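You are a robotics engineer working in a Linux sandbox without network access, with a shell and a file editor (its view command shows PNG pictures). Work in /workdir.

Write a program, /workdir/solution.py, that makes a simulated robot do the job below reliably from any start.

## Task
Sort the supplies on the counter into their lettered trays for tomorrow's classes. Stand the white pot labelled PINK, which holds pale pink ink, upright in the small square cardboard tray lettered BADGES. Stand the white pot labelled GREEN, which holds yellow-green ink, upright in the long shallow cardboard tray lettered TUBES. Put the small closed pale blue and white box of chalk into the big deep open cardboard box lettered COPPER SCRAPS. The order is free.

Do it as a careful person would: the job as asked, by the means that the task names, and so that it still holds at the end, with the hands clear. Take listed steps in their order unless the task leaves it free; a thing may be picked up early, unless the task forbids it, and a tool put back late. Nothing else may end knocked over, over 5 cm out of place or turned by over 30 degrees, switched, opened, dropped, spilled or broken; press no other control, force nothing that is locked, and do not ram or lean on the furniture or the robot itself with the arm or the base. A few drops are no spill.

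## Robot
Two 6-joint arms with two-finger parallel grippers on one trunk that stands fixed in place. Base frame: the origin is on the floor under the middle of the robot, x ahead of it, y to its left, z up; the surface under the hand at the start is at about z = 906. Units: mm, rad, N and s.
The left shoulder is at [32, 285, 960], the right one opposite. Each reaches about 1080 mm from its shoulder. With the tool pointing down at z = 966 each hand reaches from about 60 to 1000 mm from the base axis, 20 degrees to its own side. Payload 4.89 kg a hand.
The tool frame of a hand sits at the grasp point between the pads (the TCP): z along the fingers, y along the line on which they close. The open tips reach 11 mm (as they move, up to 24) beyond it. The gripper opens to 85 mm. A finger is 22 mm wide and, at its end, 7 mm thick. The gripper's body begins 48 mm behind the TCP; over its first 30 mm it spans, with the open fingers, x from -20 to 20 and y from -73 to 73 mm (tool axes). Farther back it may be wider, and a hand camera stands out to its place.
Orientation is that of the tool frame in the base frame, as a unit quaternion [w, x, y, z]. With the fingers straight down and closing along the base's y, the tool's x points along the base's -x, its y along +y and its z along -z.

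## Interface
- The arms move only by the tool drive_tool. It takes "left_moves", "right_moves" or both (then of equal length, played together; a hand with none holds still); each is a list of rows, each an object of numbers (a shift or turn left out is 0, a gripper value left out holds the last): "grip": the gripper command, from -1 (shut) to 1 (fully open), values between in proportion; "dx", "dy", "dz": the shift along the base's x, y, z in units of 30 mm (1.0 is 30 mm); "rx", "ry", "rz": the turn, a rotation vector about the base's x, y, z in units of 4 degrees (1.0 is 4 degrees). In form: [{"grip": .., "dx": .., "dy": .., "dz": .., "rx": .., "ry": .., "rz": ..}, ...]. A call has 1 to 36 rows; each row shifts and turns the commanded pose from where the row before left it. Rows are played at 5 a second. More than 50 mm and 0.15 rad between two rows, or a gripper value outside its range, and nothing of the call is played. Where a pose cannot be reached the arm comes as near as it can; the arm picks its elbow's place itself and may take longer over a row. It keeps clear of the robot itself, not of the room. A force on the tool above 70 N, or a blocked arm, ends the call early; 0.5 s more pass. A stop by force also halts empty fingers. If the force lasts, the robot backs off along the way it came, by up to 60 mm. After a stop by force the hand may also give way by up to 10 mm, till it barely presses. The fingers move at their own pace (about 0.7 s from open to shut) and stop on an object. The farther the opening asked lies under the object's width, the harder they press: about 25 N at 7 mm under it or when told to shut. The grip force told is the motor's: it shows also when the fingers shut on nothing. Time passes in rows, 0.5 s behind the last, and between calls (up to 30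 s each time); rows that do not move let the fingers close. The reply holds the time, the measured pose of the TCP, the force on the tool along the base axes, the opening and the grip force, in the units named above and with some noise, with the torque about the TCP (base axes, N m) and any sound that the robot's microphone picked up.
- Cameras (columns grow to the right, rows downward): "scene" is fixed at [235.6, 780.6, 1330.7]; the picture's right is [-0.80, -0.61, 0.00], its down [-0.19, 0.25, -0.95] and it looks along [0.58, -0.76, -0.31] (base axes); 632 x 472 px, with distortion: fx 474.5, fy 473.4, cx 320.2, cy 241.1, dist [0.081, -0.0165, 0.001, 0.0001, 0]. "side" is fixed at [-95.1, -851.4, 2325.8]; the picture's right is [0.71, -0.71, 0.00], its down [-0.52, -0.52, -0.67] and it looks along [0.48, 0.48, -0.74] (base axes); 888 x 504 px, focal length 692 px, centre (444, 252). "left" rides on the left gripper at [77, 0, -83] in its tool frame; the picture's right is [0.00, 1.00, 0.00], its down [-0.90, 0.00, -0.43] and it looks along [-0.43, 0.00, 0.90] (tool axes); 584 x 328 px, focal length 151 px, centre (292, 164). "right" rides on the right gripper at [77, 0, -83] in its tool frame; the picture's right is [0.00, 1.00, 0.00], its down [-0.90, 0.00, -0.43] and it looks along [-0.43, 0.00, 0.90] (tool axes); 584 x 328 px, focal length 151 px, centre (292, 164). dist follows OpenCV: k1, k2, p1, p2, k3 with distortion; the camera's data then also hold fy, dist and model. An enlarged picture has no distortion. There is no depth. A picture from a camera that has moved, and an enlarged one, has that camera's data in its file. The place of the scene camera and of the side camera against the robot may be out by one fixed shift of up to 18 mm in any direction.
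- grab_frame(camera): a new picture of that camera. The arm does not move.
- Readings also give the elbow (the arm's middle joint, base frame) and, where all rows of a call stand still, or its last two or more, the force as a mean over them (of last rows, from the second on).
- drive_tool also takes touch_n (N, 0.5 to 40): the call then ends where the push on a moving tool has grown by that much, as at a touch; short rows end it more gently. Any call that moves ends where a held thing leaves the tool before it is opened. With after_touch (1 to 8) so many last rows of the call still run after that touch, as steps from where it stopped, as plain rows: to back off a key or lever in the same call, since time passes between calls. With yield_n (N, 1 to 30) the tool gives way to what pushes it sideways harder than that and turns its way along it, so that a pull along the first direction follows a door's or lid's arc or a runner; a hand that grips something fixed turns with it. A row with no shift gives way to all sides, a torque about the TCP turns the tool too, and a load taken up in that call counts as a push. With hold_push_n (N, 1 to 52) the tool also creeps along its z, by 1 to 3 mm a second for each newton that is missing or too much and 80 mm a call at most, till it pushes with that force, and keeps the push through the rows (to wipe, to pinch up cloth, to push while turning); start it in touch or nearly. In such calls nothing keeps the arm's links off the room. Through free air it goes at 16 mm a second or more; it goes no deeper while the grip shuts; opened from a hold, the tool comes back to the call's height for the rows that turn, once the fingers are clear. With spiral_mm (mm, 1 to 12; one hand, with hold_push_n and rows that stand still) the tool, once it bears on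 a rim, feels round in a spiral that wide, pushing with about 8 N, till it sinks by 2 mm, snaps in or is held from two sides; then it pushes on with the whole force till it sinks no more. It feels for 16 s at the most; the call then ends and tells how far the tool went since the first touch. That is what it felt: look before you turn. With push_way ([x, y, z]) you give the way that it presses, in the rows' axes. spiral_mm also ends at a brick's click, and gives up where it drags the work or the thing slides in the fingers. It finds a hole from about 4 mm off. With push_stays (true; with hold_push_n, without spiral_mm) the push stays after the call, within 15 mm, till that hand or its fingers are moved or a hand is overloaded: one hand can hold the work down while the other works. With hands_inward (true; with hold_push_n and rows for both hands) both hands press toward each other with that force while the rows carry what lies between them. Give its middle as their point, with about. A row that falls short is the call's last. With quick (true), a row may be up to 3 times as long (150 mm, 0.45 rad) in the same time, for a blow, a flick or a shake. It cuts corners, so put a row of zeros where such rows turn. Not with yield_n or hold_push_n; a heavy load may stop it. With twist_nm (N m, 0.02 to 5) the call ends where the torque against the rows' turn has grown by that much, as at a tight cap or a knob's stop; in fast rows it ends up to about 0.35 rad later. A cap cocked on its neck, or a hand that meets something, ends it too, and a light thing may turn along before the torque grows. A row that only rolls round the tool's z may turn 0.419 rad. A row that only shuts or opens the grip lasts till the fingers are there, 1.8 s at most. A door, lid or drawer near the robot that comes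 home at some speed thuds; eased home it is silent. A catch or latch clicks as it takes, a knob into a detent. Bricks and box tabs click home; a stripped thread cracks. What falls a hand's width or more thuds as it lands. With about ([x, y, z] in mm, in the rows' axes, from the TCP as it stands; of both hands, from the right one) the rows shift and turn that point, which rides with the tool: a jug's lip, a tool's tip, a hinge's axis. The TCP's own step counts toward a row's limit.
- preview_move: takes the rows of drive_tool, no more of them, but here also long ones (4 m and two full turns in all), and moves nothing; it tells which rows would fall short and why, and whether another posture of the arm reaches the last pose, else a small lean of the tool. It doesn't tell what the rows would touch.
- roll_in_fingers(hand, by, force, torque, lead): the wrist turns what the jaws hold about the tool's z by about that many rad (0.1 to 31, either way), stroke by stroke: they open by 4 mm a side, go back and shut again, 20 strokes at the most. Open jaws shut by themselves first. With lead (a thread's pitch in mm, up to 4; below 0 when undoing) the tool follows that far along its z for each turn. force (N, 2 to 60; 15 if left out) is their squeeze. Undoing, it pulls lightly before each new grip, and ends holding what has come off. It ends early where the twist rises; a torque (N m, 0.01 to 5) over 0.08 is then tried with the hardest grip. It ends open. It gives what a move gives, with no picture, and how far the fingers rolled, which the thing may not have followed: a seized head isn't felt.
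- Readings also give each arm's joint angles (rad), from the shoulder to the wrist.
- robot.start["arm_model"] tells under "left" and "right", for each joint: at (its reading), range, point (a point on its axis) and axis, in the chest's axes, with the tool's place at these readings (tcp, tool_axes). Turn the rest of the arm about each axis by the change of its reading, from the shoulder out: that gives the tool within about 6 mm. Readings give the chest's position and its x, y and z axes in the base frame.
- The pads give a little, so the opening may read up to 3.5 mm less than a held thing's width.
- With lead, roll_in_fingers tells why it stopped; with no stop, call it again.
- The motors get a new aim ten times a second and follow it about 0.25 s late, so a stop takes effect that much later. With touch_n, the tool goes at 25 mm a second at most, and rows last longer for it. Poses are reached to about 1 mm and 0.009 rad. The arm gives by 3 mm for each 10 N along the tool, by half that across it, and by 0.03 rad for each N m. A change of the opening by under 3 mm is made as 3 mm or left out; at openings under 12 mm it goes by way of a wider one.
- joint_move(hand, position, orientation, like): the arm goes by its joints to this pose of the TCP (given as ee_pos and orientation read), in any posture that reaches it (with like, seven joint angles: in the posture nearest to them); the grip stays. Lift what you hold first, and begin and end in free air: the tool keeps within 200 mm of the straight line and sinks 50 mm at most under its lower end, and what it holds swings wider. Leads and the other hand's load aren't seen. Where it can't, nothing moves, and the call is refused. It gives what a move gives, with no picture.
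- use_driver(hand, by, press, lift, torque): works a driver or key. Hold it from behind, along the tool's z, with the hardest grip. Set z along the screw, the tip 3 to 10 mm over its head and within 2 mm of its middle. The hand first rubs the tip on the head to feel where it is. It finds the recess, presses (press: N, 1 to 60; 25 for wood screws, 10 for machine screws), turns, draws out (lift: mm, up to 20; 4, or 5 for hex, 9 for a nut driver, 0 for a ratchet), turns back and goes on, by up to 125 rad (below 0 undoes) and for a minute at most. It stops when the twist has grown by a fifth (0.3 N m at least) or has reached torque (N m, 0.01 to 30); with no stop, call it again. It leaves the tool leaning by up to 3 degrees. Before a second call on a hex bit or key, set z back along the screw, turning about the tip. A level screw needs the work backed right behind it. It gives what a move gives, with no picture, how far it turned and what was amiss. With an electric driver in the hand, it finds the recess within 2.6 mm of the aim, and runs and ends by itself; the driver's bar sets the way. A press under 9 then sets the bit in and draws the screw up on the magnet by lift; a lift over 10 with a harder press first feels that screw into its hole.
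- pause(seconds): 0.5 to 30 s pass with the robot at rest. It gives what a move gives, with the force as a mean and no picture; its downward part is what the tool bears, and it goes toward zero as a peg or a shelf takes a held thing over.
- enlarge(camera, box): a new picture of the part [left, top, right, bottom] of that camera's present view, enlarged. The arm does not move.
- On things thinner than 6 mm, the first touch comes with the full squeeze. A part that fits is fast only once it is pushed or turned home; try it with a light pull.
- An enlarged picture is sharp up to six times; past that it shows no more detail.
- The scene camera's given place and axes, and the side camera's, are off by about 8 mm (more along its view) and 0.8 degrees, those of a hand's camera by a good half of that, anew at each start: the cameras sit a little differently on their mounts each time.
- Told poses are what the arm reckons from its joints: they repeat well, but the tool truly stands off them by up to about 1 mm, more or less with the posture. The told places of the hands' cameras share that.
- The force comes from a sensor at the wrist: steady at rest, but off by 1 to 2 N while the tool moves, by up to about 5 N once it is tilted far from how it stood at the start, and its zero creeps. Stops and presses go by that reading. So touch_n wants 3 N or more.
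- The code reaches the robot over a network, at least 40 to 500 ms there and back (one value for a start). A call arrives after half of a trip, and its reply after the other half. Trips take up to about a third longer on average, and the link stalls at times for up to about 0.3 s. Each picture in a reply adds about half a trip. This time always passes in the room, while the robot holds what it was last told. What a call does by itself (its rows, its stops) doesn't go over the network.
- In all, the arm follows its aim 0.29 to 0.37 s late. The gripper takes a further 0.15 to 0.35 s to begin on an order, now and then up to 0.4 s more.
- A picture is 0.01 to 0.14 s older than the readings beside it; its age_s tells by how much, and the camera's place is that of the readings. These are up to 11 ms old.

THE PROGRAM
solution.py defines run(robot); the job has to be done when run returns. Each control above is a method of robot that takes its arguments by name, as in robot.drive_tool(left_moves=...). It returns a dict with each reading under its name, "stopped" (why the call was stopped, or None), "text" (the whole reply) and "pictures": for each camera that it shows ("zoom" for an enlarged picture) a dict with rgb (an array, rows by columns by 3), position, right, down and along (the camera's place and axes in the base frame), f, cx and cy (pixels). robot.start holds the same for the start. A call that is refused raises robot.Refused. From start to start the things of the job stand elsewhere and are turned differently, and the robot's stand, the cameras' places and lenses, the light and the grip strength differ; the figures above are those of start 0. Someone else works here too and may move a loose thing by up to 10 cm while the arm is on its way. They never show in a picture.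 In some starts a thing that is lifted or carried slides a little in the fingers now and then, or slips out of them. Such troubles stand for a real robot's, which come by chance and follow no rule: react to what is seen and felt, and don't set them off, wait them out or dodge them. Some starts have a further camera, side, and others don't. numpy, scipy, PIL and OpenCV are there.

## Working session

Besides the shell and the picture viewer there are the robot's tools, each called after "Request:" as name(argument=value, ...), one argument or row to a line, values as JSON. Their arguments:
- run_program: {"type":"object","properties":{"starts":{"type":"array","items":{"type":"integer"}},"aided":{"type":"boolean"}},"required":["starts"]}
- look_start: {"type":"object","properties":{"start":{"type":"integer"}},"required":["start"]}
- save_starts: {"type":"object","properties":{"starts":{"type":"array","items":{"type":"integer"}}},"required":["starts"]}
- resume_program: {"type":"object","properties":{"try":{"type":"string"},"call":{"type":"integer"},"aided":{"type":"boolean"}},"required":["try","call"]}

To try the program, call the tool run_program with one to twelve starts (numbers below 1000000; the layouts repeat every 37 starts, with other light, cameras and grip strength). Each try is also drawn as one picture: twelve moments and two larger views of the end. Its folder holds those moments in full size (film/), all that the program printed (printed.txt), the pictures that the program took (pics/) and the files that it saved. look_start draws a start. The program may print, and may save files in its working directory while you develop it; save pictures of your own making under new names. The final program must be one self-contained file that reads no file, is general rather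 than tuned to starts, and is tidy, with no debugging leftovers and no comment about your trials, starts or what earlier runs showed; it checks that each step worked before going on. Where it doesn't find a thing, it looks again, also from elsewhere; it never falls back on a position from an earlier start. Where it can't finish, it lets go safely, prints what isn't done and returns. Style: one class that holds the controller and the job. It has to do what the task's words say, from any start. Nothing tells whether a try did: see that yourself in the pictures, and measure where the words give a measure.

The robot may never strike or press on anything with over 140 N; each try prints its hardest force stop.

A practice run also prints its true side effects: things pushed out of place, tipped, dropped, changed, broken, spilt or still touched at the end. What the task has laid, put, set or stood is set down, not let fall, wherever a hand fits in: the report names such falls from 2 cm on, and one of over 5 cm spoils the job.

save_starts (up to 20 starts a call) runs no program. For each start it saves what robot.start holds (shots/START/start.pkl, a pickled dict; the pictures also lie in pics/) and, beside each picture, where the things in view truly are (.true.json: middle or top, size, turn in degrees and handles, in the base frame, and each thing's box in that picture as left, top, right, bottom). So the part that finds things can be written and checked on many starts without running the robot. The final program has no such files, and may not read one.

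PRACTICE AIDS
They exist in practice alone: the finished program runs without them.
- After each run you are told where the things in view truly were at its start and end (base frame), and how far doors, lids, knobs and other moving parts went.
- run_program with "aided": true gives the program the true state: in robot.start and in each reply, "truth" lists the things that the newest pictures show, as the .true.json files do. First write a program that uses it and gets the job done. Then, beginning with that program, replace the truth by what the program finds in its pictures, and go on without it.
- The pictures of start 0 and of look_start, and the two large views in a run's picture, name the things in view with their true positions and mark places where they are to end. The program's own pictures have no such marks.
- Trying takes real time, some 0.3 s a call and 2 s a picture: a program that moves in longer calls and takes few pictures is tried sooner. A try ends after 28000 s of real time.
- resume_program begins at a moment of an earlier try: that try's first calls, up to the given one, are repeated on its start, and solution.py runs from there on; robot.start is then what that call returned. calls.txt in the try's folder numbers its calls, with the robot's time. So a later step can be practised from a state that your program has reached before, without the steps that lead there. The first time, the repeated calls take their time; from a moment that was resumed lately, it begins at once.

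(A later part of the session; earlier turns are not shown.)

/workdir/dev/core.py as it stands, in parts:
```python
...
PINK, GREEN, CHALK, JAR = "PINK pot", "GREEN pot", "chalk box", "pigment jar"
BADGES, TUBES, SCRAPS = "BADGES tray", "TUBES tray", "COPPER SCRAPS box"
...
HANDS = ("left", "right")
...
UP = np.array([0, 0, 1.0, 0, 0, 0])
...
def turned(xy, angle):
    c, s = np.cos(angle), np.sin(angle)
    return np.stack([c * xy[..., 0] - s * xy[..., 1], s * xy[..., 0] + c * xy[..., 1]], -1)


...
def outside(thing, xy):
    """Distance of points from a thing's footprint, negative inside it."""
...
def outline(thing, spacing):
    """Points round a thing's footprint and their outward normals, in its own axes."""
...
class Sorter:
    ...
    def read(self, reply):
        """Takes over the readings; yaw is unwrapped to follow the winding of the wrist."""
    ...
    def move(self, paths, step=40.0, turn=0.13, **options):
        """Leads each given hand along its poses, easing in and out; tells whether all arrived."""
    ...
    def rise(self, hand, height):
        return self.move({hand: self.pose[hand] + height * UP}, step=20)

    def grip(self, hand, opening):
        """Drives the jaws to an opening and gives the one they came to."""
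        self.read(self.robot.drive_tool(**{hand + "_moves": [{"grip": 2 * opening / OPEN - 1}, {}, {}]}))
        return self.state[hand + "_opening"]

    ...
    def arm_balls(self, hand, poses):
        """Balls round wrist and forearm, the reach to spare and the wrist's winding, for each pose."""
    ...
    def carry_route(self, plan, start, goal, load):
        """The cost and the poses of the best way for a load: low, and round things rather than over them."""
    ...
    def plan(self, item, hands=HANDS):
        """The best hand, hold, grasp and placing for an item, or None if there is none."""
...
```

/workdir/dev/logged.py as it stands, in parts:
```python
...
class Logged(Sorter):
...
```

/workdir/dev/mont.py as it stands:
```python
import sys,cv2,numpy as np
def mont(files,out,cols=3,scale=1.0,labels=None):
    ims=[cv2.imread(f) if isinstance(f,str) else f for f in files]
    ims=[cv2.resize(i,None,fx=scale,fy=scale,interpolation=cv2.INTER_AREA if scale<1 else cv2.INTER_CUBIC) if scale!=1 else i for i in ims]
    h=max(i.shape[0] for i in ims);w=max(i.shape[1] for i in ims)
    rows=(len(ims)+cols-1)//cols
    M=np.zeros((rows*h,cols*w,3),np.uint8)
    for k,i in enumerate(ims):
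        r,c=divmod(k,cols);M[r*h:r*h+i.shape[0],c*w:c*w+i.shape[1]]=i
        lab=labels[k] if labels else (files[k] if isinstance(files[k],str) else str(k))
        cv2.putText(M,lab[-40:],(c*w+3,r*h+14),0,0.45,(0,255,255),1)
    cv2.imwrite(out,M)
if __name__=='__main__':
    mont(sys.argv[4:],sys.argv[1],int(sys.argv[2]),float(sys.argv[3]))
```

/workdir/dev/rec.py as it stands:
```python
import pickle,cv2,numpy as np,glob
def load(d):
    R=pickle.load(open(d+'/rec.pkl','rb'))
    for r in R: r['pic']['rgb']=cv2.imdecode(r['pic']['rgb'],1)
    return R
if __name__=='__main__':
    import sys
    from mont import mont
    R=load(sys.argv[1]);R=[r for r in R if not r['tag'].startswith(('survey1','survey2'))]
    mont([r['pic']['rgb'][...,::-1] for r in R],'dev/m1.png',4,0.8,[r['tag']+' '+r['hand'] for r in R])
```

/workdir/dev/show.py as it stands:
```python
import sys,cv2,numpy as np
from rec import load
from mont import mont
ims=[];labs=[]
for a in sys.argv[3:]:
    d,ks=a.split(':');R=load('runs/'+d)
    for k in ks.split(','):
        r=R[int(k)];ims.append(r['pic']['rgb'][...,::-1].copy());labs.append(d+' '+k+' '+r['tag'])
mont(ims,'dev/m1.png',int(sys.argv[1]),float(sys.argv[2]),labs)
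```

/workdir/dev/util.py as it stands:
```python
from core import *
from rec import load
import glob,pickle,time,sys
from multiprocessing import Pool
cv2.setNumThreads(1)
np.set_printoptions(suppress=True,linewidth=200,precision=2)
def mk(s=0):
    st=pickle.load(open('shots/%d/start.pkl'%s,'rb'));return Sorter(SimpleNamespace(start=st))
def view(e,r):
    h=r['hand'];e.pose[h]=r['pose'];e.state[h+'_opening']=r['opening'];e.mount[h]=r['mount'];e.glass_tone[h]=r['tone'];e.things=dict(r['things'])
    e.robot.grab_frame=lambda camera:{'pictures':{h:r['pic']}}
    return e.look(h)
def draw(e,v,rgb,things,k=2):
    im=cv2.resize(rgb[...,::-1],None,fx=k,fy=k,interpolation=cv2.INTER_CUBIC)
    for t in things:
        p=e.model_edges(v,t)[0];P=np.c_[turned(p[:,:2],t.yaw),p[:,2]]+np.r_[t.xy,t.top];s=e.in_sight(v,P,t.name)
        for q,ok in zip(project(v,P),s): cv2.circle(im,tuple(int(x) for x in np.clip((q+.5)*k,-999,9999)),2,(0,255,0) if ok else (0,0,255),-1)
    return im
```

```bash
cd /workdir && awk '/TRANSFER chalk/{p=1} p' runs/006_start39/log.txt | grep -v "find 4" | cut -c1-200; grep "plan chalk" runs/006_start39/log.txt; cat dev/plantest.out | cut -c1-150
```

```text
TRANSFER chalk box
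139.0 r [ 480. -480. 1199.] [-0.   0.3  0. ] Fz -0.2 o 36.0 0.1
143.5 l [ 754.  -67. 1016.] [-0.5   0.63  0.  ] Fz -0.7 o 85.2 0.0
  pic 24 line_up left
    watch GREEN pot d [2.5 3. ] dz -0.0 score 0.70 seen 0.62 err [2.4 0.5] 0.0
    watch PINK pot d [-4.9  0.7] dz 1.0 score 0.89 seen 0.54 err [-5.   0.1] 0.0
    watch chalk box d [0.  0.1] dz -0.7 score 0.95 seen 1.00 err [ 0.1 -0.3] 0.3
    find 1 chalk box [753. -65.] 151 h75 score 0.95 seen 1.00 err [ 0.1 -0.3] 0.3
    watch COPPER SCRAPS box d [-4.8  2.6] dz -1.2 score 0.85 seen 0.31 err [-3.3  0.9] -0.6
    watch TUBES tray d [-1.4  6.4] dz -0.2 score 0.77 seen 0.56 err [-0.2  3.3] 0.0
    watch BADGES tray d [-1.1  0.2] dz -0.0 score 0.92 seen 0.61 err [ 0.4 -0.1] 0.3
145.8 l [ 754.  -66. 1003.] [-0.5   0.63  0.  ] Fz 0.0 o 85.2 0.1
148.7 l [755. -66. 969.] [-0.5   0.63 -0.01] Fz -0.6 o 85.2 0.0
  pic 25 pick_up left
    load_seen chalk box d [ 0.3 -1. ] dz -0.3 score 0.86 seen 0.72 err [ 0.5 -0.8] 0.2
150.6 l [754. -66. 969.] [-0.5   0.63 -0.01] Fz 2.1 o 78.8 12.1
158.5 l [ 996.  318. 1116.] [0.49 0.63 0.  ] Fz 2.4 o 79.2 13.5
      ~ chalk box [ 980.  307. 1071.] -154.0 tilt 42 rel [-20.  -3. -44.]
      ~ COPPER SCRAPS box [1172.  382.  910.] -169.0 tilt 0 rel [ 185.  -26. -206.]
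159.4 l [1003.  319. 1115.] [ 0.49  0.63 -0.  ] Fz 0.3 o 79.2 13.5
      ~ chalk box [ 987.  308. 1071.] -153.0 tilt 42 rel [-19.  -2. -44.]
      ~ COPPER SCRAPS box [1178.  385.  910.] -168.0 tilt 0 rel [ 186.  -25. -205.]
  pic 26 deliver left
    load_seen chalk box d [0.6 5.7] dz 2.7 score 0.12 seen 0.66 err [14.8 15.8] 6.1
    watch chalk box d [0.6 5.7] dz 2.7 score 0.12 seen 0.66 err [14.8 15.8] 6.1
    find 1 chalk box [977. 394.] 56 h75 score 0.19 seen 0.82 err [-9.9 85.9] 29.1
    watch COPPER SCRAPS box d [0.1 2.3] dz 0.1 score 0.00 seen 0.34 err [-176.4  -64.4] -12.2
    find 1 COPPER SCRAPS box [1002.  321.] -0 h125 score 0.00 seen 0.34 err [-176.4  -64.4] -12.2
  pic 27 deliver left
    load_seen chalk box d [1.5 8. ] dz 2.3 score 0.12 seen 0.66 err [15.8 18.2] 5.6
169.3 l [755. -66. 990.] [-0.5   0.63  0.  ] Fz -2.9 o 79.2 13.2
      ~ chalk box [760. -66. 947.] 152.0 tilt 4 rel [  4.   3. -43.]
      ~ pigment jar [754. 231. 936.] 171.0 tilt 90 rel [-142.  261.  -54.]
170.6 l [756. -66. 989.] [-0.49  0.63  0.  ] Fz -2.8 o 79.2 13.3
   !! ['touch']
172.8 l [755. -66. 989.] [-0.49  0.63  0.  ] Fz -1.5 o 85.2 0.0
      ~ chalk box [759. -67. 943.] 152.0 tilt 0 rel [  4.   1. -46.]
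174.5 l [ 755.  -66. 1037.] [-0.49  0.63  0.  ] Fz -1.4 o 85.2 0.0
177.4 l [ 630.  170. 1260.] [-0.01  0.45 -0.  ] Fz -0.1 o 85.2 0.0
177.4 r [ 630. -269. 1260.] [-0.    0.45 -0.  ] Fz -0.6 o 36.0 0.1
  pic 28 survey left
  pic 30 survey right
198.1 l [ 830.  330. 1189.] [-0.29  0.5  -0.  ] Fz -0.5 o 85.2 0.0
198.1 r [ 759.  -90. 1230.] [-0.2  0.4 -0. ] Fz -0.1 o 36.0 0.1
  pic 32 survey left
  pic 34 survey right
202.4 l [ 599.    0. 1201.] [0.   0.31 0.  ] Fz 0.0 o 85.2 0.0
202.4 r [ 620. -450. 1200.] [0.29 0.3  0.01] Fz -0.2 o 36.0 0.0
  pic 36 survey left
  pic 38 survey right
  plan chalk box None
Not done: the chalk box was not seen standing in the COPPER SCRAPS box.
  plan chalk box ('left', array([ 2.,  0., 62.]), array([-0.51,  0.63]), array([1002.7,  319.4,  977. ,    0.5]), 25)
  plan chalk box ('left', array([ 2.,  0., 62.]), array([-0.51,  0.63]), array([1002.9,  319.4,  977. ,    0.5]), 25)
  plan chalk box ('left', array([ 2.,  0., 62.]), array([-0.51,  0.63]), array([1003.1,  319.1,  977. ,    0.5]), 25)
  plan chalk box None
1 r -28 yaw -2.50>-2.35 c  9.2 g104 | r -20 yaw  2.50> 2.45 c  8.4 g63 | l -36 yaw -2.62>-2.65 c 18.7 g24
0 l -20 yaw  2.20> 2.45 c  8.9 g88 | r -20 yaw -2.80>-2.50 c  6.2 g149 | l -36 yaw -2.01>-2.65 c 19.5 g30
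3 l -20 yaw -2.70>-2.35 c  9.7 g63 | r -20 yaw  2.60> 2.60 c  8.3 g80 | l -36 yaw -2.98>-2.65 c 14.2 g62
2 r -28 yaw -2.50>-2.35 c 11.8 g47 | r -20 yaw -2.80>-2.65 c  7.0 g106 | l  36 yaw -0.51> 0.50 c 24.1 g30
    chalk box [ 731. -105.] yaw -16 gap 8 PINK pot: l  36 yaw -0.28> 0.50 c 45.8
4 l -20 yaw -2.70>-2.35 c  8.9 g114 | r -36 yaw -2.80>-2.65 c  7.4 g200 | l -36 yaw -2.57>-2.65 c 14.3 g80
5 r -44 yaw -2.50>-2.35 c  9.8 g81 | r -44 yaw -2.70>-2.65 c  7.9 g81 | l -36 yaw  1.80> 2.75 c 14.6 g43
6 r -44 yaw  3.00> 2.90 c 11.9 g36 | r -20 yaw -2.60>-2.65 c  7.1 g49 | l -36 yaw -1.05>-2.65 c 20.6 g29
    chalk box [656. 191.] yaw -40 gap 15 pigment jar: l -28 yaw -0.71>-2.65 c 45.7
7 r -28 yaw  2.90> 3.05 c  9.3 g56 | r -28 yaw  2.70> 2.60 c  8.0 g49 | l -36 yaw -2.97>-2.65 c 13.7 g56
8 r -44 yaw -2.50>-2.50 c 19.6 g99 | r -20 yaw -2.90>-2.80 c  6.7 g79 | l -36 yaw -2.72>-2.65 c 17.3 g61
9 r -44 yaw  3.00> 2.90 c 13.3 g69 | r -36 yaw -2.50>-2.50 c  7.7 g70 | l -36 yaw -2.39>-2.65 c 18.1 g51
10 l -36 yaw  2.00> 2.15 c  8.9 g95 | r -20 yaw  2.50> 2.75 c  7.0 g95 | l -36 yaw  2.27> 2.75 c 25.2 g30
    chalk box [769. 148.] yaw -62 gap 9 COPPER SCRAPS box: l -28 yaw  2.05> 2.75 c 61.7
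    chalk box [759. 136.] yaw -73 gap 16 COPPER SCRAPS box: l -28 yaw  1.87> 2.75 c 45.7
11 l -20 yaw -2.80>-2.65 c  8.5 g148 | r -28 yaw  2.60> 2.75 c  8.0 g118 | l -36 yaw -3.00>-2.65 c 18.6 g19
    chalk box [707. 176.] yaw -9 gap 14 pigment jar: l -18 yaw -0.16> 2.90 c 68.5
12 l -28 yaw -2.80>-2.50 c  8.5 g100 | r -20 yaw  2.50> 2.60 c  6.5 g124 | l -36 yaw -2.60>-2.65 c 16.3 g58
14 r -28 yaw  2.70> 3.05 c 10.3 g51 | r -28 yaw -2.60>-2.65 c  7.6 g51 | l  36 yaw -0.16> 0.20 c 17.9 g64
13 l -44 yaw -2.90>-2.80 c 11.1 g75 | r -28 yaw -2.80>-2.65 c  7.6 g122 | l  36 yaw -0.65> 0.05 c 26.4 g74
15 l -28 yaw -3.10>-2.80 c  9.4 g62 | r -20 yaw -2.70>-2.50 c  9.2 g38 | l  36 yaw -0.47> 0.20 c 18.8 g53
    chalk box [790. 129.] yaw -29 gap 14 BADGES tray: l -36 yaw  2.63> 2.75 c 56.5
16 l -44 yaw  2.20> 2.30 c 10.4 g77 | r -20 yaw -2.70>-2.50 c  8.7 g60 | l -36 yaw -2.88>-2.65 c 21.3 g15
    chalk box [752. 166.] yaw -10 gap 24 pigment jar: l  36 yaw -0.18> 0.50 c 59.9
    chalk box [756. 176.] yaw 5 gap 14 pigment jar: l -36 yaw -3.06>-2.80 c 53.9
    chalk box [865. 135.] yaw -0 gap 20 COPPER SCRAPS box: l  36 yaw -0.01> 0.50 c 61.6
17 l -20 yaw -2.70>-2.35 c  9.5 g74 | r -20 yaw -2.90>-2.80 c  7.4 g106 | l -36 yaw -2.76>-2.65 c 14.1 g57
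18 r -28 yaw  2.90> 2.75 c  9.4 g106 | r -20 yaw  2.90> 2.75 c  6.8 g116 | l -28 yaw -0.37>-2.65 c 31.3 g30
19 l -36 yaw  2.20> 2.15 c 11.3 g90 | r -20 yaw  2.70> 2.75 c  9.0 g36 | l  36 yaw  0.00> 0.20 c 21.3 g53
```

View /workdir/runs/006_start39/film.png

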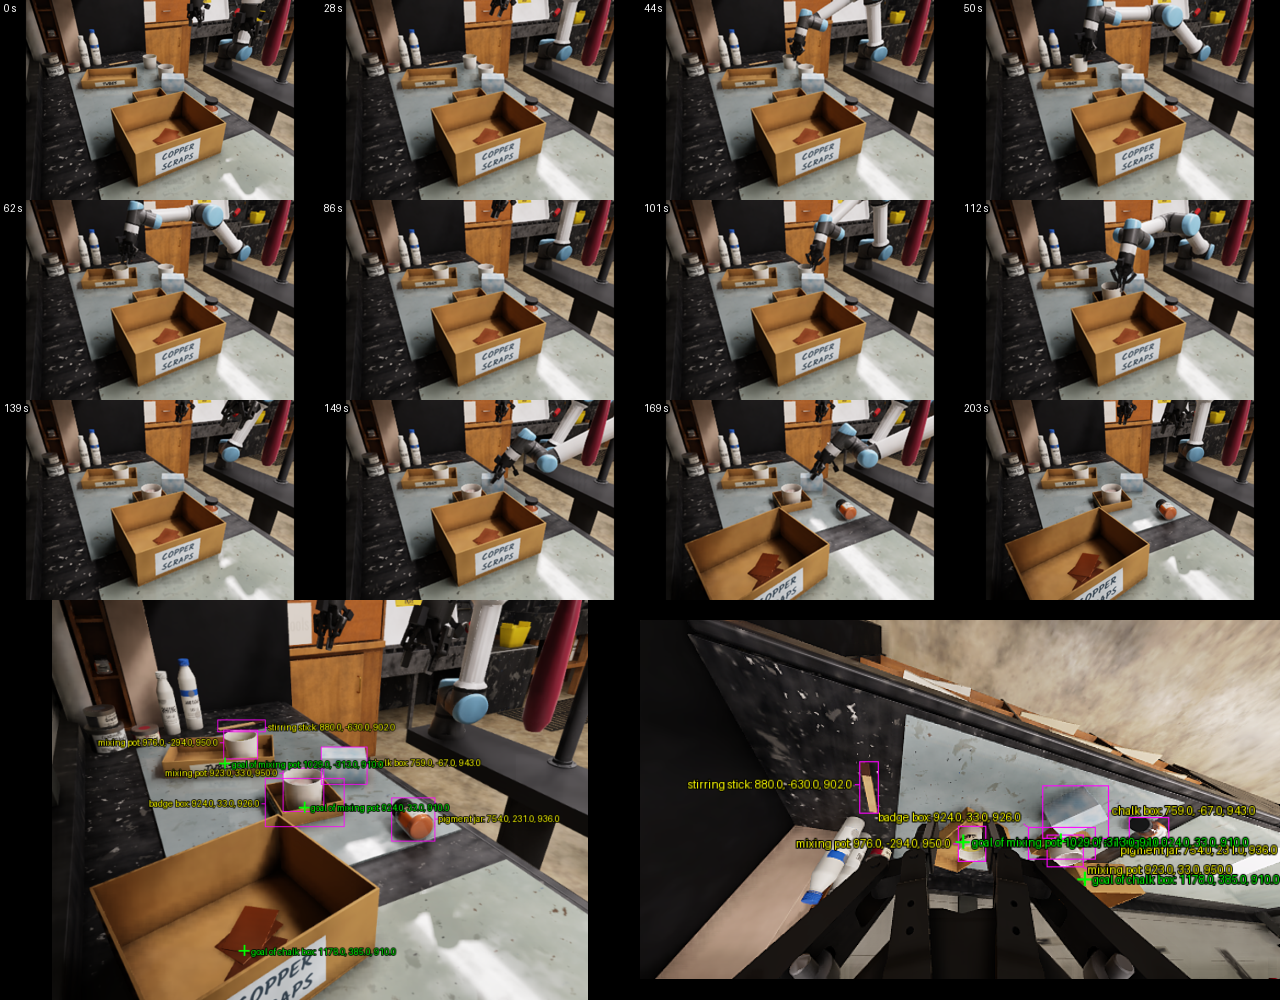

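```bash
cd /workdir && for s in 17 19; do echo == $s; awk '/TRANSFER chalk/{p=1} p' runs/006_start$s/log.txt | grep -v -E "find 4|watch|survey|line_up" | cut -c1-220; done; for d in runs/005_* runs/006_*; do echo $d $(grep -B3 -E "pic .* deliver" $d/log.txt | grep "~" | sed -E 's/.*~ (.).*tilt/\1/' | tr '\n' ' ') $(grep -E " o 7[789]" $d/log.txt | head -1 | sed 's/.* o //') $(grep -E " o [4-9]\.[0-9] " $d/log.txt | head -1 | sed 's/.* o //'); done
```

```text
== 17
TRANSFER chalk box
142.5 r [ 480. -480. 1200.] [0.01 0.31 0.  ] Fz 0.2 o 36.0 0.0
144.6 l [ 630.  170. 1260.] [-0.    0.45  0.  ] Fz 0.3 o 85.2 0.2
151.8 l [ 654.  117. 1016.] [-2.75 -0.63 -0.01] Fz 1.1 o 85.2 0.1
    find 1 chalk box [654. 116.] 23 h75 score 0.98 seen 0.68 err [-0.6  0.1] 0.6
154.4 l [ 656.  116. 1003.] [-2.74 -0.63  0.  ] Fz 0.6 o 85.2 0.2
157.5 l [656. 116. 967.] [-2.75 -0.63  0.  ] Fz 1.1 o 85.2 0.0
  pic 25 pick_up left
    load_seen chalk box d [0.2 0.3] dz -0.1 score 0.99 seen 0.40 err [-0.6  0.1] 0.5
159.6 l [656. 116. 968.] [-2.75 -0.63  0.  ] Fz 1.4 o 78.9 11.0
162.1 l [ 744.   92. 1029.] [-2.74 -0.63 -0.  ] Fz 0.1 o 74.7 0.0
162.1 r [ 480. -480. 1200.] [0.01 0.31 0.  ] Fz -0.4 o 36.0 0.1
   !! ['stopped in row 8 (left hand): the held thing left the tool; the commanded pose is now the measured one']
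      ~ chalk box [713.  97. 943.] 19.0 tilt 0 rel [ 27. -17. -86.]
163.9 l [ 744.   92. 1029.] [-2.74 -0.63 -0.  ] Fz 0.3 o 84.9 0.1
165.8 l [ 744.   92. 1076.] [-2.74 -0.63 -0.  ] Fz 0.0 o 84.9 0.0
173.0 l [ 631.  170. 1260.] [-0.    0.45  0.  ] Fz 0.1 o 84.9 0.2
173.0 r [ 630. -270. 1260.] [-0.    0.45  0.  ] Fz -0.4 o 36.0 0.0
  plan chalk box ('left', array([-2.,  0., 62.]), array([-2.8 , -0.63]), array([951.2, 322. , 977. ,  -2.7]), 17)
TRANSFER chalk box
195.0 r [ 480. -480. 1200.] [0.01 0.31 0.  ] Fz -0.5 o 36.0 0.0
203.7 l [ 714.   98. 1017.] [-2.8  -0.63 -0.  ] Fz 1.1 o 84.9 0.1
    find 1 chalk box [713.  97.] 19 h75 score 0.98 seen 0.68 err [-0.1  0.3] 0.3
207.1 l [ 714.   97. 1003.] [-2.8  -0.62  0.  ] Fz 1.1 o 84.9 0.1
210.1 l [715.  98. 968.] [-2.81 -0.63 -0.  ] Fz 0.4 o 84.9 0.0
  pic 31 pick_up left
    load_seen chalk box d [-0.4 -0.1] dz -0.5 score 1.00 seen 0.40 err [-0.1  0.2] 0.5
212.2 l [715.  98. 968.] [-2.81 -0.63  0.  ] Fz 1.5 o 78.9 11.5
218.9 l [ 951.  322. 1114.] [-2.65 -0.63 -0.01] Fz -1.5 o 78.3 11.3
      ~ chalk box [ 950.  322. 1087.] 28.0 tilt 1 rel [  1.  -0. -27.]
  pic 32 deliver left
    load_seen chalk box d [-1. -0.] dz -2.4 score 0.92 seen 0.39 err [-1.6 -0.4] 0.4
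223.4 l [ 952.  322. 1118.] [-2.65 -0.63  0.  ] Fz -1.4 o 78.3 11.6
229.8 l [952. 321. 990.] [-2.65 -0.63  0.  ] Fz -1.4 o 78.3 11.0
      ~ chalk box [951. 320. 958.] 28.0 tilt 2 rel [  2.   0. -32.]
231.7 l [953. 322. 985.] [-2.65 -0.63  0.  ] Fz -1.6 o 78.3 11.3
   !! ['touch']
      ~ chalk box [951. 321. 954.] 28.0 tilt 2 rel [  2.   0. -31.]
233.5 l [952. 322. 985.] [-2.65 -0.63  0.  ] Fz 0.7 o 85.2 0.0
      ~ chalk box [952. 322. 952.] 28.0 tilt 0 rel [  0.  -0. -33.]
235.3 l [ 952.  322. 1033.] [-2.65 -0.63  0.  ] Fz 0.2 o 85.2 0.1
242.6 l [ 630.  170. 1260.] [ 0.    0.45 -0.  ] Fz 0.4 o 85.2 0.1
242.6 r [ 629. -270. 1260.] [-0.    0.45  0.  ] Fz 0.1 o 36.0 0.0
Done: both pots and the chalk box are in their trays.
== 19
TRANSFER chalk box
144.7 r [ 480. -480. 1200.] [0.01 0.31 0.  ] Fz -0.6 o 35.9 0.1
146.8 l [ 630.  170. 1260.] [0.   0.45 0.  ] Fz -0.9 o 85.1 0.1
149.6 l [ 797.   84. 1016.] [0.   0.62 0.  ] Fz -1.0 o 85.1 0.2
    find 1 chalk box [794.  85.] 180 h75 score 0.93 seen 1.00 err [ 1.1 -0.3] -0.1
152.1 l [ 796.   85. 1003.] [ 0.    0.63 -0.  ] Fz -1.0 o 85.1 0.0
155.1 l [796.  84. 968.] [ 0.    0.63 -0.  ] Fz -1.3 o 85.1 0.0
  pic 25 pick_up left
    load_seen chalk box d [0.6 0.5] dz 1.0 score 0.86 seen 0.69 err [1.3 0. ] 0.5
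158.1 l [795.  85. 969.] [-0.01  0.63  0.  ] Fz 1.5 o 78.8 12.6
160.4 l [ 861.  110. 1061.] [0.03 0.63 0.  ] Fz -1.3 o 75.6 0.1
   !! ['stopped in row 8 (left hand): the held thing left the tool; the commanded pose is now the measured one']
      ~ chalk box [838.  98. 943.] -4.0 tilt 0 rel [ -23.  -11. -118.]
162.2 l [ 861.  110. 1062.] [0.03 0.63 0.  ] Fz -1.5 o 85.1 0.1
164.1 l [ 861.  109. 1109.] [0.03 0.63 0.  ] Fz -1.9 o 85.1 0.2
166.9 l [ 630.  170. 1260.] [ 0.    0.45 -0.  ] Fz -0.8 o 85.1 0.0
166.9 r [ 630. -270. 1260.] [-0.    0.45  0.  ] Fz 0.0 o 35.9 0.0
  plan chalk box ('left', array([16.,  0., 62.]), array([-0.07,  0.63]), array([966.7, 325.6, 977. ,   0.5]), 27)
TRANSFER chalk box
188.1 r [ 480. -480. 1200.] [0.01 0.3  0.  ] Fz -0.6 o 35.9 0.0
192.6 l [ 855.   96. 1017.] [-0.07  0.63 -0.  ] Fz -0.5 o 85.1 0.0
    find 1 chalk box [839.  98.] 176 h75 score 0.92 seen 0.86 err [1.4 0.2] 0.3
    find 1 COPPER SCRAPS box [952. 320.] -0 h125 score 0.35 seen 0.28 err [1.5 0.5] -0.0
196.9 l [ 855.   97. 1002.] [-0.07  0.63 -0.  ] Fz -1.2 o 85.1 0.1
199.9 l [855.  97. 968.] [-0.06  0.63  0.  ] Fz -1.0 o 85.1 0.0
  pic 31 pick_up left
    load_seen chalk box d [-0.1  0.5] dz 0.4 score 0.90 seen 0.72 err [1.3 0.3] 0.5
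202.0 l [855.  97. 969.] [-0.06  0.63  0.  ] Fz 2.6 o 78.8 13.1
207.2 l [ 968.  326. 1115.] [0.5  0.63 0.  ] Fz -2.9 o 78.8 13.1
      ~ chalk box [ 953.  318. 1088.] 28.0 tilt 2 rel [-17.  -0. -27.]
  pic 32 deliver left
    load_seen chalk box d [0.8 0.3] dz -1.4 score 0.71 seen 0.67 err [1.5 0.7] 0.5
210.0 l [ 966.  326. 1236.] [0.5  0.63 0.  ] Fz -2.9 o 78.8 12.3
   !! ['left hand out of reach, approached as far as the arm can: row 8 (row 8: joint 3 at its end (1 is at the shoulder); short by 15.0 mm and 0.0 rad)']
      ~ chalk box [ 952.  318. 1207.] 28.0 tilt 4 rel [-16.  -1. -28.]
218.0 l [ 966.  326. 1064.] [0.5  0.63 0.  ] Fz -3.7 o 78.8 12.5
      ~ chalk box [ 952.  318. 1036.] 29.0 tilt 4 rel [-16.   0. -28.]
222.1 l [967. 326. 991.] [0.5  0.63 0.  ] Fz -2.6 o 78.8 13.2
      ~ chalk box [953. 318. 962.] 29.0 tilt 4 rel [-16.  -1. -29.]
224.1 l [966. 326. 984.] [0.5  0.63 0.  ] Fz -3.0 o 78.8 13.1
   !! ['touch']
      ~ chalk box [952. 317. 956.] 29.0 tilt 3 rel [-17.  -1. -28.]
225.7 l [966. 326. 984.] [0.5  0.63 0.  ] Fz -0.4 o 85.1 0.1
      ~ chalk box [954. 317. 952.] 29.0 tilt 2 rel [-15.  -2. -32.]
227.5 l [ 966.  326. 1032.] [0.5  0.63 0.  ] Fz -1.4 o 85.1 0.0
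231.2 l [ 630.  169. 1260.] [ 0.    0.45 -0.01] Fz -1.3 o 85.1 0.0
231.2 r [ 630. -271. 1260.] [-0.    0.45  0.  ] Fz 0.3 o 35.9 0.0
Done: both pots and the chalk box are in their trays.
runs/005_start4 G 0 rel [ -4. 44. -39.] G 2 rel [ -6. 45. -42.] P 0 rel [ -5. 46. -41.] P 0 rel [ -5. 46. -41.] c 0 rel [ 2. 1. -26.] 79.2 10.4 6.7 21.9
runs/005_start6 G 1 rel [ -4. 45. -40.] P 0 rel [ -5. -42. -40.] c 1 rel [ 2. -0. -26.] 79.2 8.6 5.5 22.0
runs/005_start7 G 0 rel [ -5. -44. -42.] P 0 rel [ -5. 43. -40.] c 0 rel [ 1. -0. -24.] 78.4 21.1 6.4 41.4
runs/006_start11 G 1 rel [ -4. -45. -40.] P 0 rel [ -4. 44. -41.] P 0 rel [ -4. 44. -40.] c 0 rel [ -1. -2. -24.] c 0 rel [ 0. -1. -25.] 78.4 12.7 6.1 22.0
runs/006_start12 G 0 rel [ -4. -44. -41.] P 0 rel [ -4. 44. -40.] c 0 rel [ 2. -0. -24.] 78.4 13.1 4.8 23.1
runs/006_start15 G 0 rel [ -5. 45. -41.] G 1 rel [ -4. 44. -41.] P 0 rel [ -6. 45. -41.] P 1 rel [ -6. 44. -40.] c 0 rel [ -3. -0. -26.] 79.1 9.9 5.7 25.1
runs/006_start16 G 1 rel [ -4. 44. -41.] P 0 rel [ -5. 43. -39.] c 0 rel [ 1. -0. -25.] 78.8 9.6 4.9 22.8
runs/006_start17 G 0 rel [ -5. -44. -40.] P 1 rel [ -4. 44. -40.] c 1 rel [ 1. -0. -27.] 78.9 11.0 6.0 34.1
runs/006_start19 G 0 rel [ -5. -44. -40.] G 1 rel [ -4. -44. -39.] P 2 rel [ -6. -44. -41.] c 2 rel [-17. -0. -27.] 78.8 12.6 6.1 21.7
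runs/006_start37 G 0 rel [ -5. 45. -40.] G 0 rel [ -4. 44. -41.] P 0 rel [ -5. -46. -41.] P 1 rel [ -6. -46. -42.] c 3 rel [ 1. -1. -33.] 78.8 11.6 5.9 30.3
runs/006_start38 G 0 rel [ -5. -45. -40.] G 0 rel [ -5. -46. -40.] P 0 rel [ -4. 45. -40.] c 0 rel [ 1. 0. -25.] 78.8 16.7 6.0 42.5
runs/006_start39 G 3 rel [ -7. 44. -43.] P 0 rel [ -4. 44. -40.] c 42 rel [-19. -2. -44.] C 0 rel [ 186. -25. -205.] 78.8 12.1 5.2 28.6
runs/006_start40 G 2 rel [ -4. -44. -40.] P 0 rel [ -3. 45. -41.] P 1 rel [ -4. 45. -41.] c 0 rel [ 1. -1. -25.] 79.2 8.4 5.2 20.3
```

```bash
cd /workdir && cat > dev/t1.py <<'EOF'
from util import *
R=load('runs/006_start39');e=mk(2);r=R[25];v=view(e,r)
p=e.plan(e.things[CHALK],('left',));print(p.grasp,p.place)
c,path=e.carry_route(p,e.pose['left'],p.place,p.item)
for q in path[::2]:
    foot=q[:2]+turned(outline(p.item,5)[0],q[3])
    a,ar,sp,w=e.arm_balls('left',q[None])
    print(q[:4],'foot z %.0f'%(q[2]-62),{n[:3]:int(outside(t,foot).min()) for n,t in e.things.items() if n in(SCRAPS,JAR,PINK,BADGES)},'armlow %.0f'%(a[0,:,2]-ar).min())
EOF
python3 dev/t1.py; python3 dev/show.py 2 1 006_start39:24,25,26 006_start19:32; sed -n '50,75p' runs/006_start39/calls.txt | cut -c1-150
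```

```text
[754.61 -66.14 968.    -0.5    0.63   0.  ] [1003.05  319.11  977.      0.5     0.63    0.  ]
[754.7 -65.6 990.7  -0.5] foot z 929 {'PIN': 86, 'pig': 235, 'COP': 233, 'BAD': 29} armlow 1073
[745.16 -37.19 990.7   -0.46] foot z 929 {'PIN': 76, 'pig': 210, 'COP': 213, 'BAD': 29} armlow 1073
[735.94  -9.   990.7   -0.42] foot z 929 {'PIN': 73, 'pig': 186, 'COP': 192, 'BAD': 41} armlow 1073
[727.36  18.79 990.7   -0.38] foot z 929 {'PIN': 78, 'pig': 164, 'COP': 168, 'BAD': 52} armlow 1073
[719.73  45.96 990.7   -0.34] foot z 929 {'PIN': 90, 'pig': 144, 'COP': 143, 'BAD': 63} armlow 1073
[713.34  72.33 990.7   -0.3 ] foot z 929 {'PIN': 105, 'pig': 122, 'COP': 122, 'BAD': 73} armlow 1073
[708.47  97.72 990.7   -0.25] foot z 929 {'PIN': 116, 'pig': 99, 'COP': 105, 'BAD': 81} armlow 1073
[ 705.35  121.99 1000.98   -0.21] foot z 939 {'PIN': 124, 'pig': 76, 'COP': 92, 'BAD': 89} armlow 1083
[ 704.2   144.97 1036.39   -0.17] foot z 974 {'PIN': 131, 'pig': 52, 'COP': 84, 'BAD': 95} armlow 1118
[ 705.22  166.56 1069.73   -0.13] foot z 1008 {'PIN': 138, 'pig': 30, 'COP': 81, 'BAD': 97} armlow 1152
[ 708.55  186.66 1085.7    -0.09] foot z 1024 {'PIN': 146, 'pig': 8, 'COP': 79, 'BAD': 96} armlow 1168
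[ 714.29  205.19 1085.7    -0.05] foot z 1024 {'PIN': 153, 'pig': -11, 'COP': 75, 'BAD': 98} armlow 1168
[ 722.54  222.12 1085.7    -0.01] foot z 1024 {'PIN': 159, 'pig': -28, 'COP': 68, 'BAD': 102} armlow 1168
[ 733.31  237.41 1085.7     0.03] foot z 1024 {'PIN': 165, 'pig': -13, 'COP': 56, 'BAD': 107} armlow 1168
[ 746.59  251.08 1085.7     0.07] foot z 1024 {'PIN': 169, 'pig': 0, 'COP': 42, 'BAD': 113} armlow 1168
[ 762.34  263.16 1099.73    0.11] foot z 1038 {'PIN': 173, 'pig': 9, 'COP': 25, 'BAD': 120} armlow 1182
[ 780.46  273.71 1115.7     0.15] foot z 1054 {'PIN': 178, 'pig': 0, 'COP': 5, 'BAD': 129} armlow 1199
[ 800.82  282.82 1115.7     0.19] foot z 1054 {'PIN': 182, 'pig': -21, 'COP': -15, 'BAD': 136} armlow 1199
[ 823.25  290.58 1115.7     0.23] foot z 1054 {'PIN': 187, 'pig': -14, 'COP': -38, 'BAD': 139} armlow 1199
[ 847.55  297.14 1115.7     0.28] foot z 1054 {'PIN': 188, 'pig': 11, 'COP': -64, 'BAD': 139} armlow 1200
[ 873.49  302.64 1115.7     0.32] foot z 1054 {'PIN': 185, 'pig': 38, 'COP': -90, 'BAD': 135} armlow 1200
[ 900.81  307.25 1115.7     0.36] foot z 1054 {'PIN': 178, 'pig': 65, 'COP': -113, 'BAD': 136} armlow 1201
[ 929.22  311.16 1115.7     0.4 ] foot z 1054 {'PIN': 174, 'pig': 92, 'COP': -124, 'BAD': 140} armlow 1202
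[ 958.43  314.55 1115.7     0.44] foot z 1054 {'PIN': 174, 'pig': 119, 'COP': -123, 'BAD': 145} armlow 1202
[ 988.13  317.62 1115.7     0.48] foot z 1054 {'PIN': 178, 'pig': 146, 'COP': -107, 'BAD': 149} armlow 1191
50 124.1 s grab_frame
51 124.2 s enlarge
52 124.3 s grab_frame
53 124.4 s enlarge
54 139.0 s drive_tool
55 140.3 s drive_tool
56 143.5 s drive_tool
57 143.5 s grab_frame
58 145.8 s drive_tool
59 148.7 s drive_tool
60 148.8 s grab_frame
61 150.6 s drive_tool
62 158.5 s drive_tool
63 159.4 s drive_tool
64 159.5 s grab_frame
65 161.1 s grab_frame
66 169.3 s drive_tool
67 170.6 s drive_tool
68 172.8 s drive_tool
69 174.5 s drive_tool
70 177.4 s drive_tool
71 177.5 s grab_frame
72 177.6 s enlarge
73 177.7 s grab_frame
74 177.8 s enlarge
75 198.1 s drive_tool
```

View /workdir/dev/m1.png

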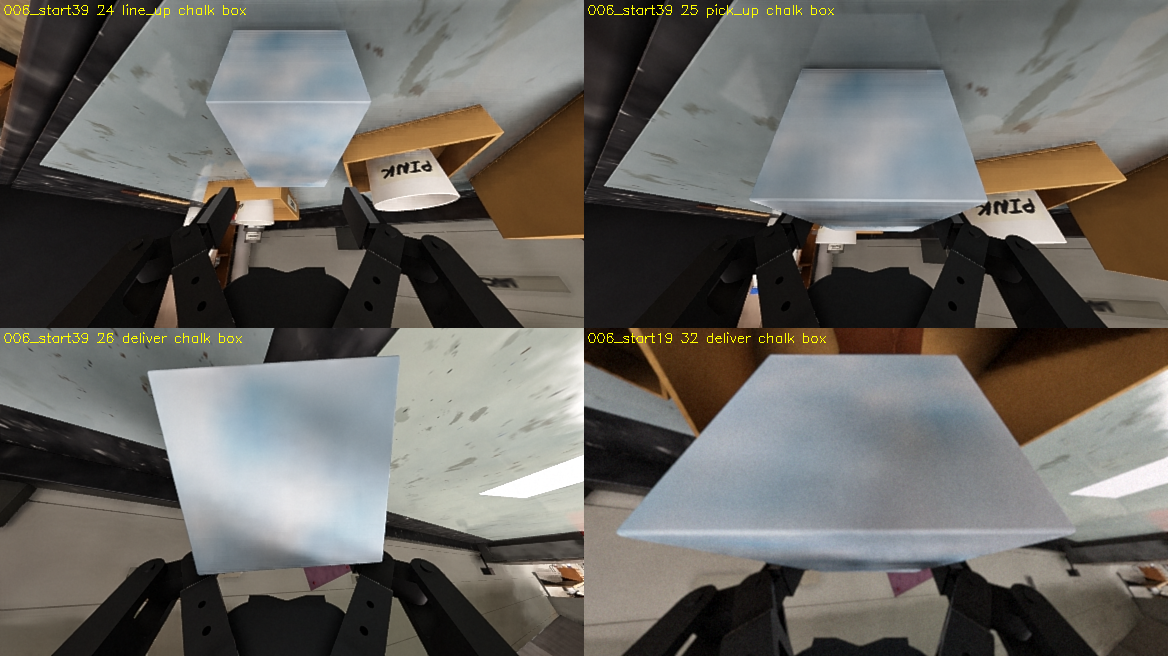

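```bash
cd /workdir && cat > dev/t1.py <<'EOF'
from util import *
R=load('runs/006_start39');e=mk(2);r=R[25];v=view(e,r)
p=e.plan(e.things[CHALK],('left',))
c,path=e.carry_route(p,e.pose['left'],p.place,p.item)
s=open('dev/core.py').read()+open('dev/logged.py').read()
st=e.robot.start
s+='''
def run(robot):
    robot.start.setdefault('arm_model',%r)
    np.set_printoptions(suppress=True,linewidth=200,precision=3)
    s=Logged(robot);path=np.array(%r)
    for k in range(0,50,4):
        s.move({'left':path[k:k+4]},step=20,turn=.1)
'''%({h:{'point':[list(map(float,st['arm_model'][h]['point'][0]))]} for h in HANDS},path.round(3).tolist())
open('solution.py','w').write(s)
EOF
python3 dev/t1.py
```

```text
(no output)
```

Request:
resume_program(
  try="runs/006_start39",
  call=61,
  aided=true,
)

```text
start 39: the program ran to its end; ended at 174 s after 13 calls; force stops 0; side effects: shelf jar11 tipped; shelf jar11 was pushed out of place; chalk box is still touched; picture: runs/007_start39/film.png
truly, at the start (base frame, mm): mixing pot middle [724.0, -202.0, 946.0], turned -101.0 degrees; badge box top [924.0, 33.0, 910.0], turned 85.0 degrees; mixing pot middle [729.0, -432.0, 946.0], turned -60.0 degrees; tube box top [1029.0, -313.0, 910.0], turned 161.0 degrees; chalk box middle [753.0, -65.0, 943.0], turned 151.0 degrees; small cardboard box top [1000.0, 320.0, 910.0], turned 180.0 degrees; pigment jar middle [755.0, 261.0, 953.0], turned 180.0 degrees
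truly, at the end (base frame, mm): mixing pot middle [923.0, 33.0, 950.0], turned -91.0 degrees; badge box top [924.0, 33.0, 910.0], turned 85.0 degrees; mixing pot middle [976.0, -294.0, 950.0], turned -48.0 degrees; tube box top [1029.0, -313.0, 910.0], turned 161.0 degrees; chalk box middle [1006.0, 321.0, 1065.0], turned -151.0 degrees; small cardboard box top [1000.0, 320.0, 910.0], turned 180.0 degrees; small cardboard box middle [1000.0, 320.0, 968.0], turned 180.0 degrees; copper plate middle [985.0, 305.0, 912.0], turned 106.0 degrees; copper plate middle [977.0, 296.0, 914.0], turned 128.0 degrees; copper plate middle [997.0, 349.0, 911.0], turned 125.0 degrees; pigment jar middle [755.0, 338.0, 930.0], turned 180.0 degrees; small brayer middle [916.0, 569.0, 1357.0], turned 90.0 degrees; badge box middle [924.0, 33.0, 926.0], turned 85.0 degrees; newsprint pad middle [813.0, 321.0, 731.0], turned -82.0 degrees
153.2 l [741. -23. 990.] [-0.44  0.63 -0.01] Fz -0.5 o 79.2 14.1
      ~ chalk box [745. -26. 944.] 152.0 tilt 0 rel [  5.  -1. -46.]
154.9 l [723.  32. 990.] [-0.36  0.63 -0.  ] Fz -2.6 o 79.2 13.5
      ~ chalk box [728.  30. 944.] 157.0 tilt 0 rel [  6.  -1. -46.]
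156.6 l [711.  85. 991.] [-0.27  0.62 -0.01] Fz -2.2 o 79.2 13.5
      ~ chalk box [716.  83. 944.] 162.0 tilt 0 rel [  5.  -1. -47.]
158.5 l [ 704.  133. 1018.] [-0.19  0.63 -0.  ] Fz -2.5 o 79.2 13.9
      ~ chalk box [709. 132. 972.] 167.0 tilt 0 rel [  5.  -0. -46.]
160.6 l [ 707.  177. 1086.] [-0.11  0.63 -0.01] Fz -2.2 o 79.2 14.0
      ~ chalk box [ 713.  176. 1040.] 171.0 tilt 0 rel [  6.  -0. -46.]
162.3 l [ 718.  214. 1085.] [-0.03  0.63 -0.  ] Fz -2.5 o 79.2 13.6
      ~ chalk box [ 723.  213. 1039.] 176.0 tilt 0 rel [  5.  -0. -46.]
      ~ pigment jar [755. 269. 956.] 180.0 tilt 9 rel [  36.   56. -129.]
163.8 l [ 740.  244. 1086.] [ 0.05  0.63 -0.  ] Fz -1.9 o 79.2 13.3
      ~ chalk box [ 746.  244. 1040.] -179.0 tilt 0 rel [  6.  -1. -46.]
      ~ pigment jar [755. 338. 930.] 180.0 tilt 90 rel [  20.   93. -156.]
165.6 l [ 771.  269. 1116.] [ 0.13  0.62 -0.01] Fz -2.4 o 79.2 13.7
      ~ chalk box [ 776.  269. 1069.] -174.0 tilt 0 rel [  5.  -0. -47.]
167.3 l [ 812.  287. 1116.] [ 0.21  0.63 -0.  ] Fz -2.0 o 79.2 13.6
      ~ chalk box [ 818.  288. 1069.] -170.0 tilt 0 rel [  6.  -0. -47.]
169.0 l [ 861.  300. 1116.] [0.29 0.63 0.  ] Fz -1.7 o 79.2 13.7
      ~ chalk box [ 865.  301. 1070.] -165.0 tilt 1 rel [  5.  -0. -46.]
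170.7 l [ 915.  309. 1115.] [ 0.38  0.63 -0.  ] Fz -1.4 o 79.2 13.3
      ~ chalk box [ 920.  310. 1069.] -160.0 tilt 1 rel [  5.  -1. -46.]
172.5 l [ 973.  316. 1116.] [ 0.46  0.63 -0.  ] Fz -1.4 o 78.8 12.8
      ~ chalk box [ 977.  318. 1066.] -154.0 tilt 3 rel [  4.  -0. -50.]
174.1 l [1002.  319. 1116.] [0.5  0.62 0.  ] Fz -1.9 o 78.8 12.6
      ~ chalk box [1006.  321. 1065.] -151.0 tilt 3 rel [  4.   0. -50.]
```

```bash
cd /workdir && grep -E "pick_up" -A3 runs/006_start38/log.txt | tail -4 | cut -c1-150; sed -n '54,62p' runs/006_start38/calls.txt; cat > dev/mkresume.py <<'EOF'
from util import *
st=mk().robot.start
s=open('dev/core.py').read()+open('dev/logged.py').read()
s+='''
def run(robot):
    robot.start.setdefault('arm_model',%r)
    np.set_printoptions(suppress=True,linewidth=200,precision=3)
    s=Logged(robot)
'''%({h:{'point':[list(map(float,st['arm_model'][h]['point'][0]))]} for h in HANDS})
s+=''.join('    '+l for l in sys.stdin)
open('solution.py','w').write(s)
EOF
python3 dev/mkresume.py <<'EOF'
h='left';s.grip(h,85);p=s.pose[h].copy()
for pitch in (.63,.49,.31):
    p[4]=pitch;s.move({h:p+5*UP})
    s.move({h:p-25*UP},step=1,touch_n=3)
    s.move({h:p+5*UP})
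p[4]=.63;s.move({h:p-3*UP})
for o in (75,72,69,0): s.grip(h,o)
s.rise(h,30);robot.pause(seconds=5);s.rise(h,-28);s.grip(h,85);s.rise(h,60)
EOF
```

```text
  pic 25 pick_up left
    load_seen chalk box d [-0.5 -0.1] dz -1.3 score 0.99 seen 0.40 err [-0.5 -0.5] -0.1
156.0 l [744.  46. 969.] [-2.62 -0.63  0.  ] Fz 1.9 o 78.8 16.7
161.9 l [ 955.  270. 1115.] [-2.8  -0.63  0.  ] Fz -3.4 o 78.4 16.3
54 140.2 s drive_tool
55 141.6 s drive_tool
56 148.6 s drive_tool
57 148.7 s grab_frame
58 151.0 s drive_tool
59 153.9 s drive_tool
60 154.1 s grab_frame
61 156.0 s drive_tool
62 161.9 s drive_tool
```

```bash
cd /workdir && python3 dev/mkresume.py <<'EOF'
h='left';s.grip(h,85);p=s.pose[h].copy();g=np.sign(p[4])
for pitch in (.63,.49,.31):
    p[4]=pitch*g;s.move({h:p+5*UP})
    s.move({h:p-25*UP},step=1,touch_n=3)
    s.move({h:p+5*UP})
p[4]=.63*g;s.move({h:p});s.move({h:p-3*UP},step=1,touch_n=3)
for o in (75,72,69,0): s.grip(h,o);print(o,s.state['left_opening'],s.state['left_grasp_force'])
s.rise(h,30);robot.pause(seconds=5);s.rise(h,-28);s.grip(h,85);s.rise(h,60)
EOF
```

```text
(no output)
```

Request:
resume_program(
  try="runs/006_start38",
  call=60,
  aided=true,
)

```text
start 38: the program ran to its end; ended at 202 s after 21 calls; force stops 0; side effects: none; picture: runs/008_start38/film.png
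truly, at the start (base frame, mm): mixing pot middle [697.0, -182.0, 946.0], turned 131.0 degrees; badge box top [914.0, 32.0, 910.0], turned 6.0 degrees; mixing pot middle [671.0, -378.0, 946.0], turned 3.0 degrees; tube box top [948.0, -333.0, 910.0], turned -132.0 degrees; chalk box middle [743.0, 46.0, 943.0], turned 30.0 degrees; pigment jar middle [705.0, 211.0, 953.0], turned -180.0 degrees; badge box middle [914.0, 32.0, 926.0], turned 6.0 degrees
truly, at the end (base frame, mm): mixing pot middle [914.0, 30.0, 950.0], turned 140.0 degrees; badge box top [914.0, 32.0, 910.0], turned 6.0 degrees; mixing pot middle [945.0, -337.0, 950.0], turned 0.0 degrees; tube box top [948.0, -333.0, 910.0], turned -132.0 degrees; chalk box middle [744.0, 46.0, 943.0], turned 30.0 degrees; pigment jar middle [705.0, 211.0, 953.0], turned -180.0 degrees; badge box middle [914.0, 32.0, 926.0], turned 6.0 degrees; copper plate middle [926.0, 247.0, 914.0], turned 128.0 degrees; copper plate middle [934.0, 256.0, 912.0], turned 106.0 degrees; small cardboard box middle [950.0, 270.0, 968.0], turned 180.0 degrees; copper plate middle [947.0, 300.0, 911.0], turned 125.0 degrees; newsprint pad middle [763.0, 271.0, 731.0], turned -82.0 degrees; tube box middle [948.0, -333.0, 931.0], turned -132.0 degrees
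   !! ['taken']
156.9 l [745.  46. 973.] [-2.62 -0.63 -0.  ] Fz -1.2 o 85.3 0.1
160.8 l [744.  46. 960.] [-2.63 -0.64  0.  ] Fz -1.3 o 85.3 0.0
   !! ['touch']
162.1 l [744.  46. 974.] [-2.62 -0.62 -0.  ] Fz -1.9 o 85.3 0.1
168.5 l [745.  46. 956.] [-2.63 -0.49  0.  ] Fz -0.7 o 85.3 0.0
   !! ['touch']
169.8 l [745.  47. 973.] [-2.63 -0.48 -0.  ] Fz -1.3 o 85.3 0.0
171.4 l [744.  46. 974.] [-2.63 -0.32  0.  ] Fz -0.8 o 85.3 0.0
177.6 l [744.  46. 950.] [-2.62 -0.31 -0.01] Fz -0.8 o 85.3 0.0
   !! ['touch']
178.9 l [744.  46. 974.] [-2.62 -0.31  0.01] Fz -1.2 o 85.3 0.2
180.7 l [745.  46. 968.] [-2.62 -0.63 -0.  ] Fz -1.1 o 85.3 0.1
182.4 l [744.  46. 966.] [-2.63 -0.63  0.  ] Fz -1.0 o 85.3 0.0
184.2 l [743.  46. 966.] [-2.63 -0.63  0.  ] Fz -0.8 o 78.8 16.4
75 78.8 16.4
72 78.4 23.6
187.8 l [744.  46. 966.] [-2.63 -0.63  0.  ] Fz -1.1 o 77.1 38.7
69 77.1 38.7
0 77.1 38.9
190.7 l [744.  46. 996.] [-2.63 -0.63  0.  ] Fz -3.5 o 77.1 38.1
      ~ chalk box [744.  46. 973.] 30.0 tilt 0 rel [  0.   0. -23.]
197.9 l [744.  47. 968.] [-2.63 -0.63  0.  ] Fz -2.9 o 77.1 38.9
      ~ chalk box [744.  47. 945.] 30.0 tilt 0 rel [  0.  -0. -23.]
199.7 l [744.  47. 968.] [-2.63 -0.63  0.  ] Fz -1.1 o 85.3 0.0
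      ~ chalk box [744.  46. 943.] 30.0 tilt 0 rel [  1.   1. -25.]
201.6 l [ 744.   46. 1028.] [-2.63 -0.63  0.  ] Fz -1.6 o 85.3 0.1
```

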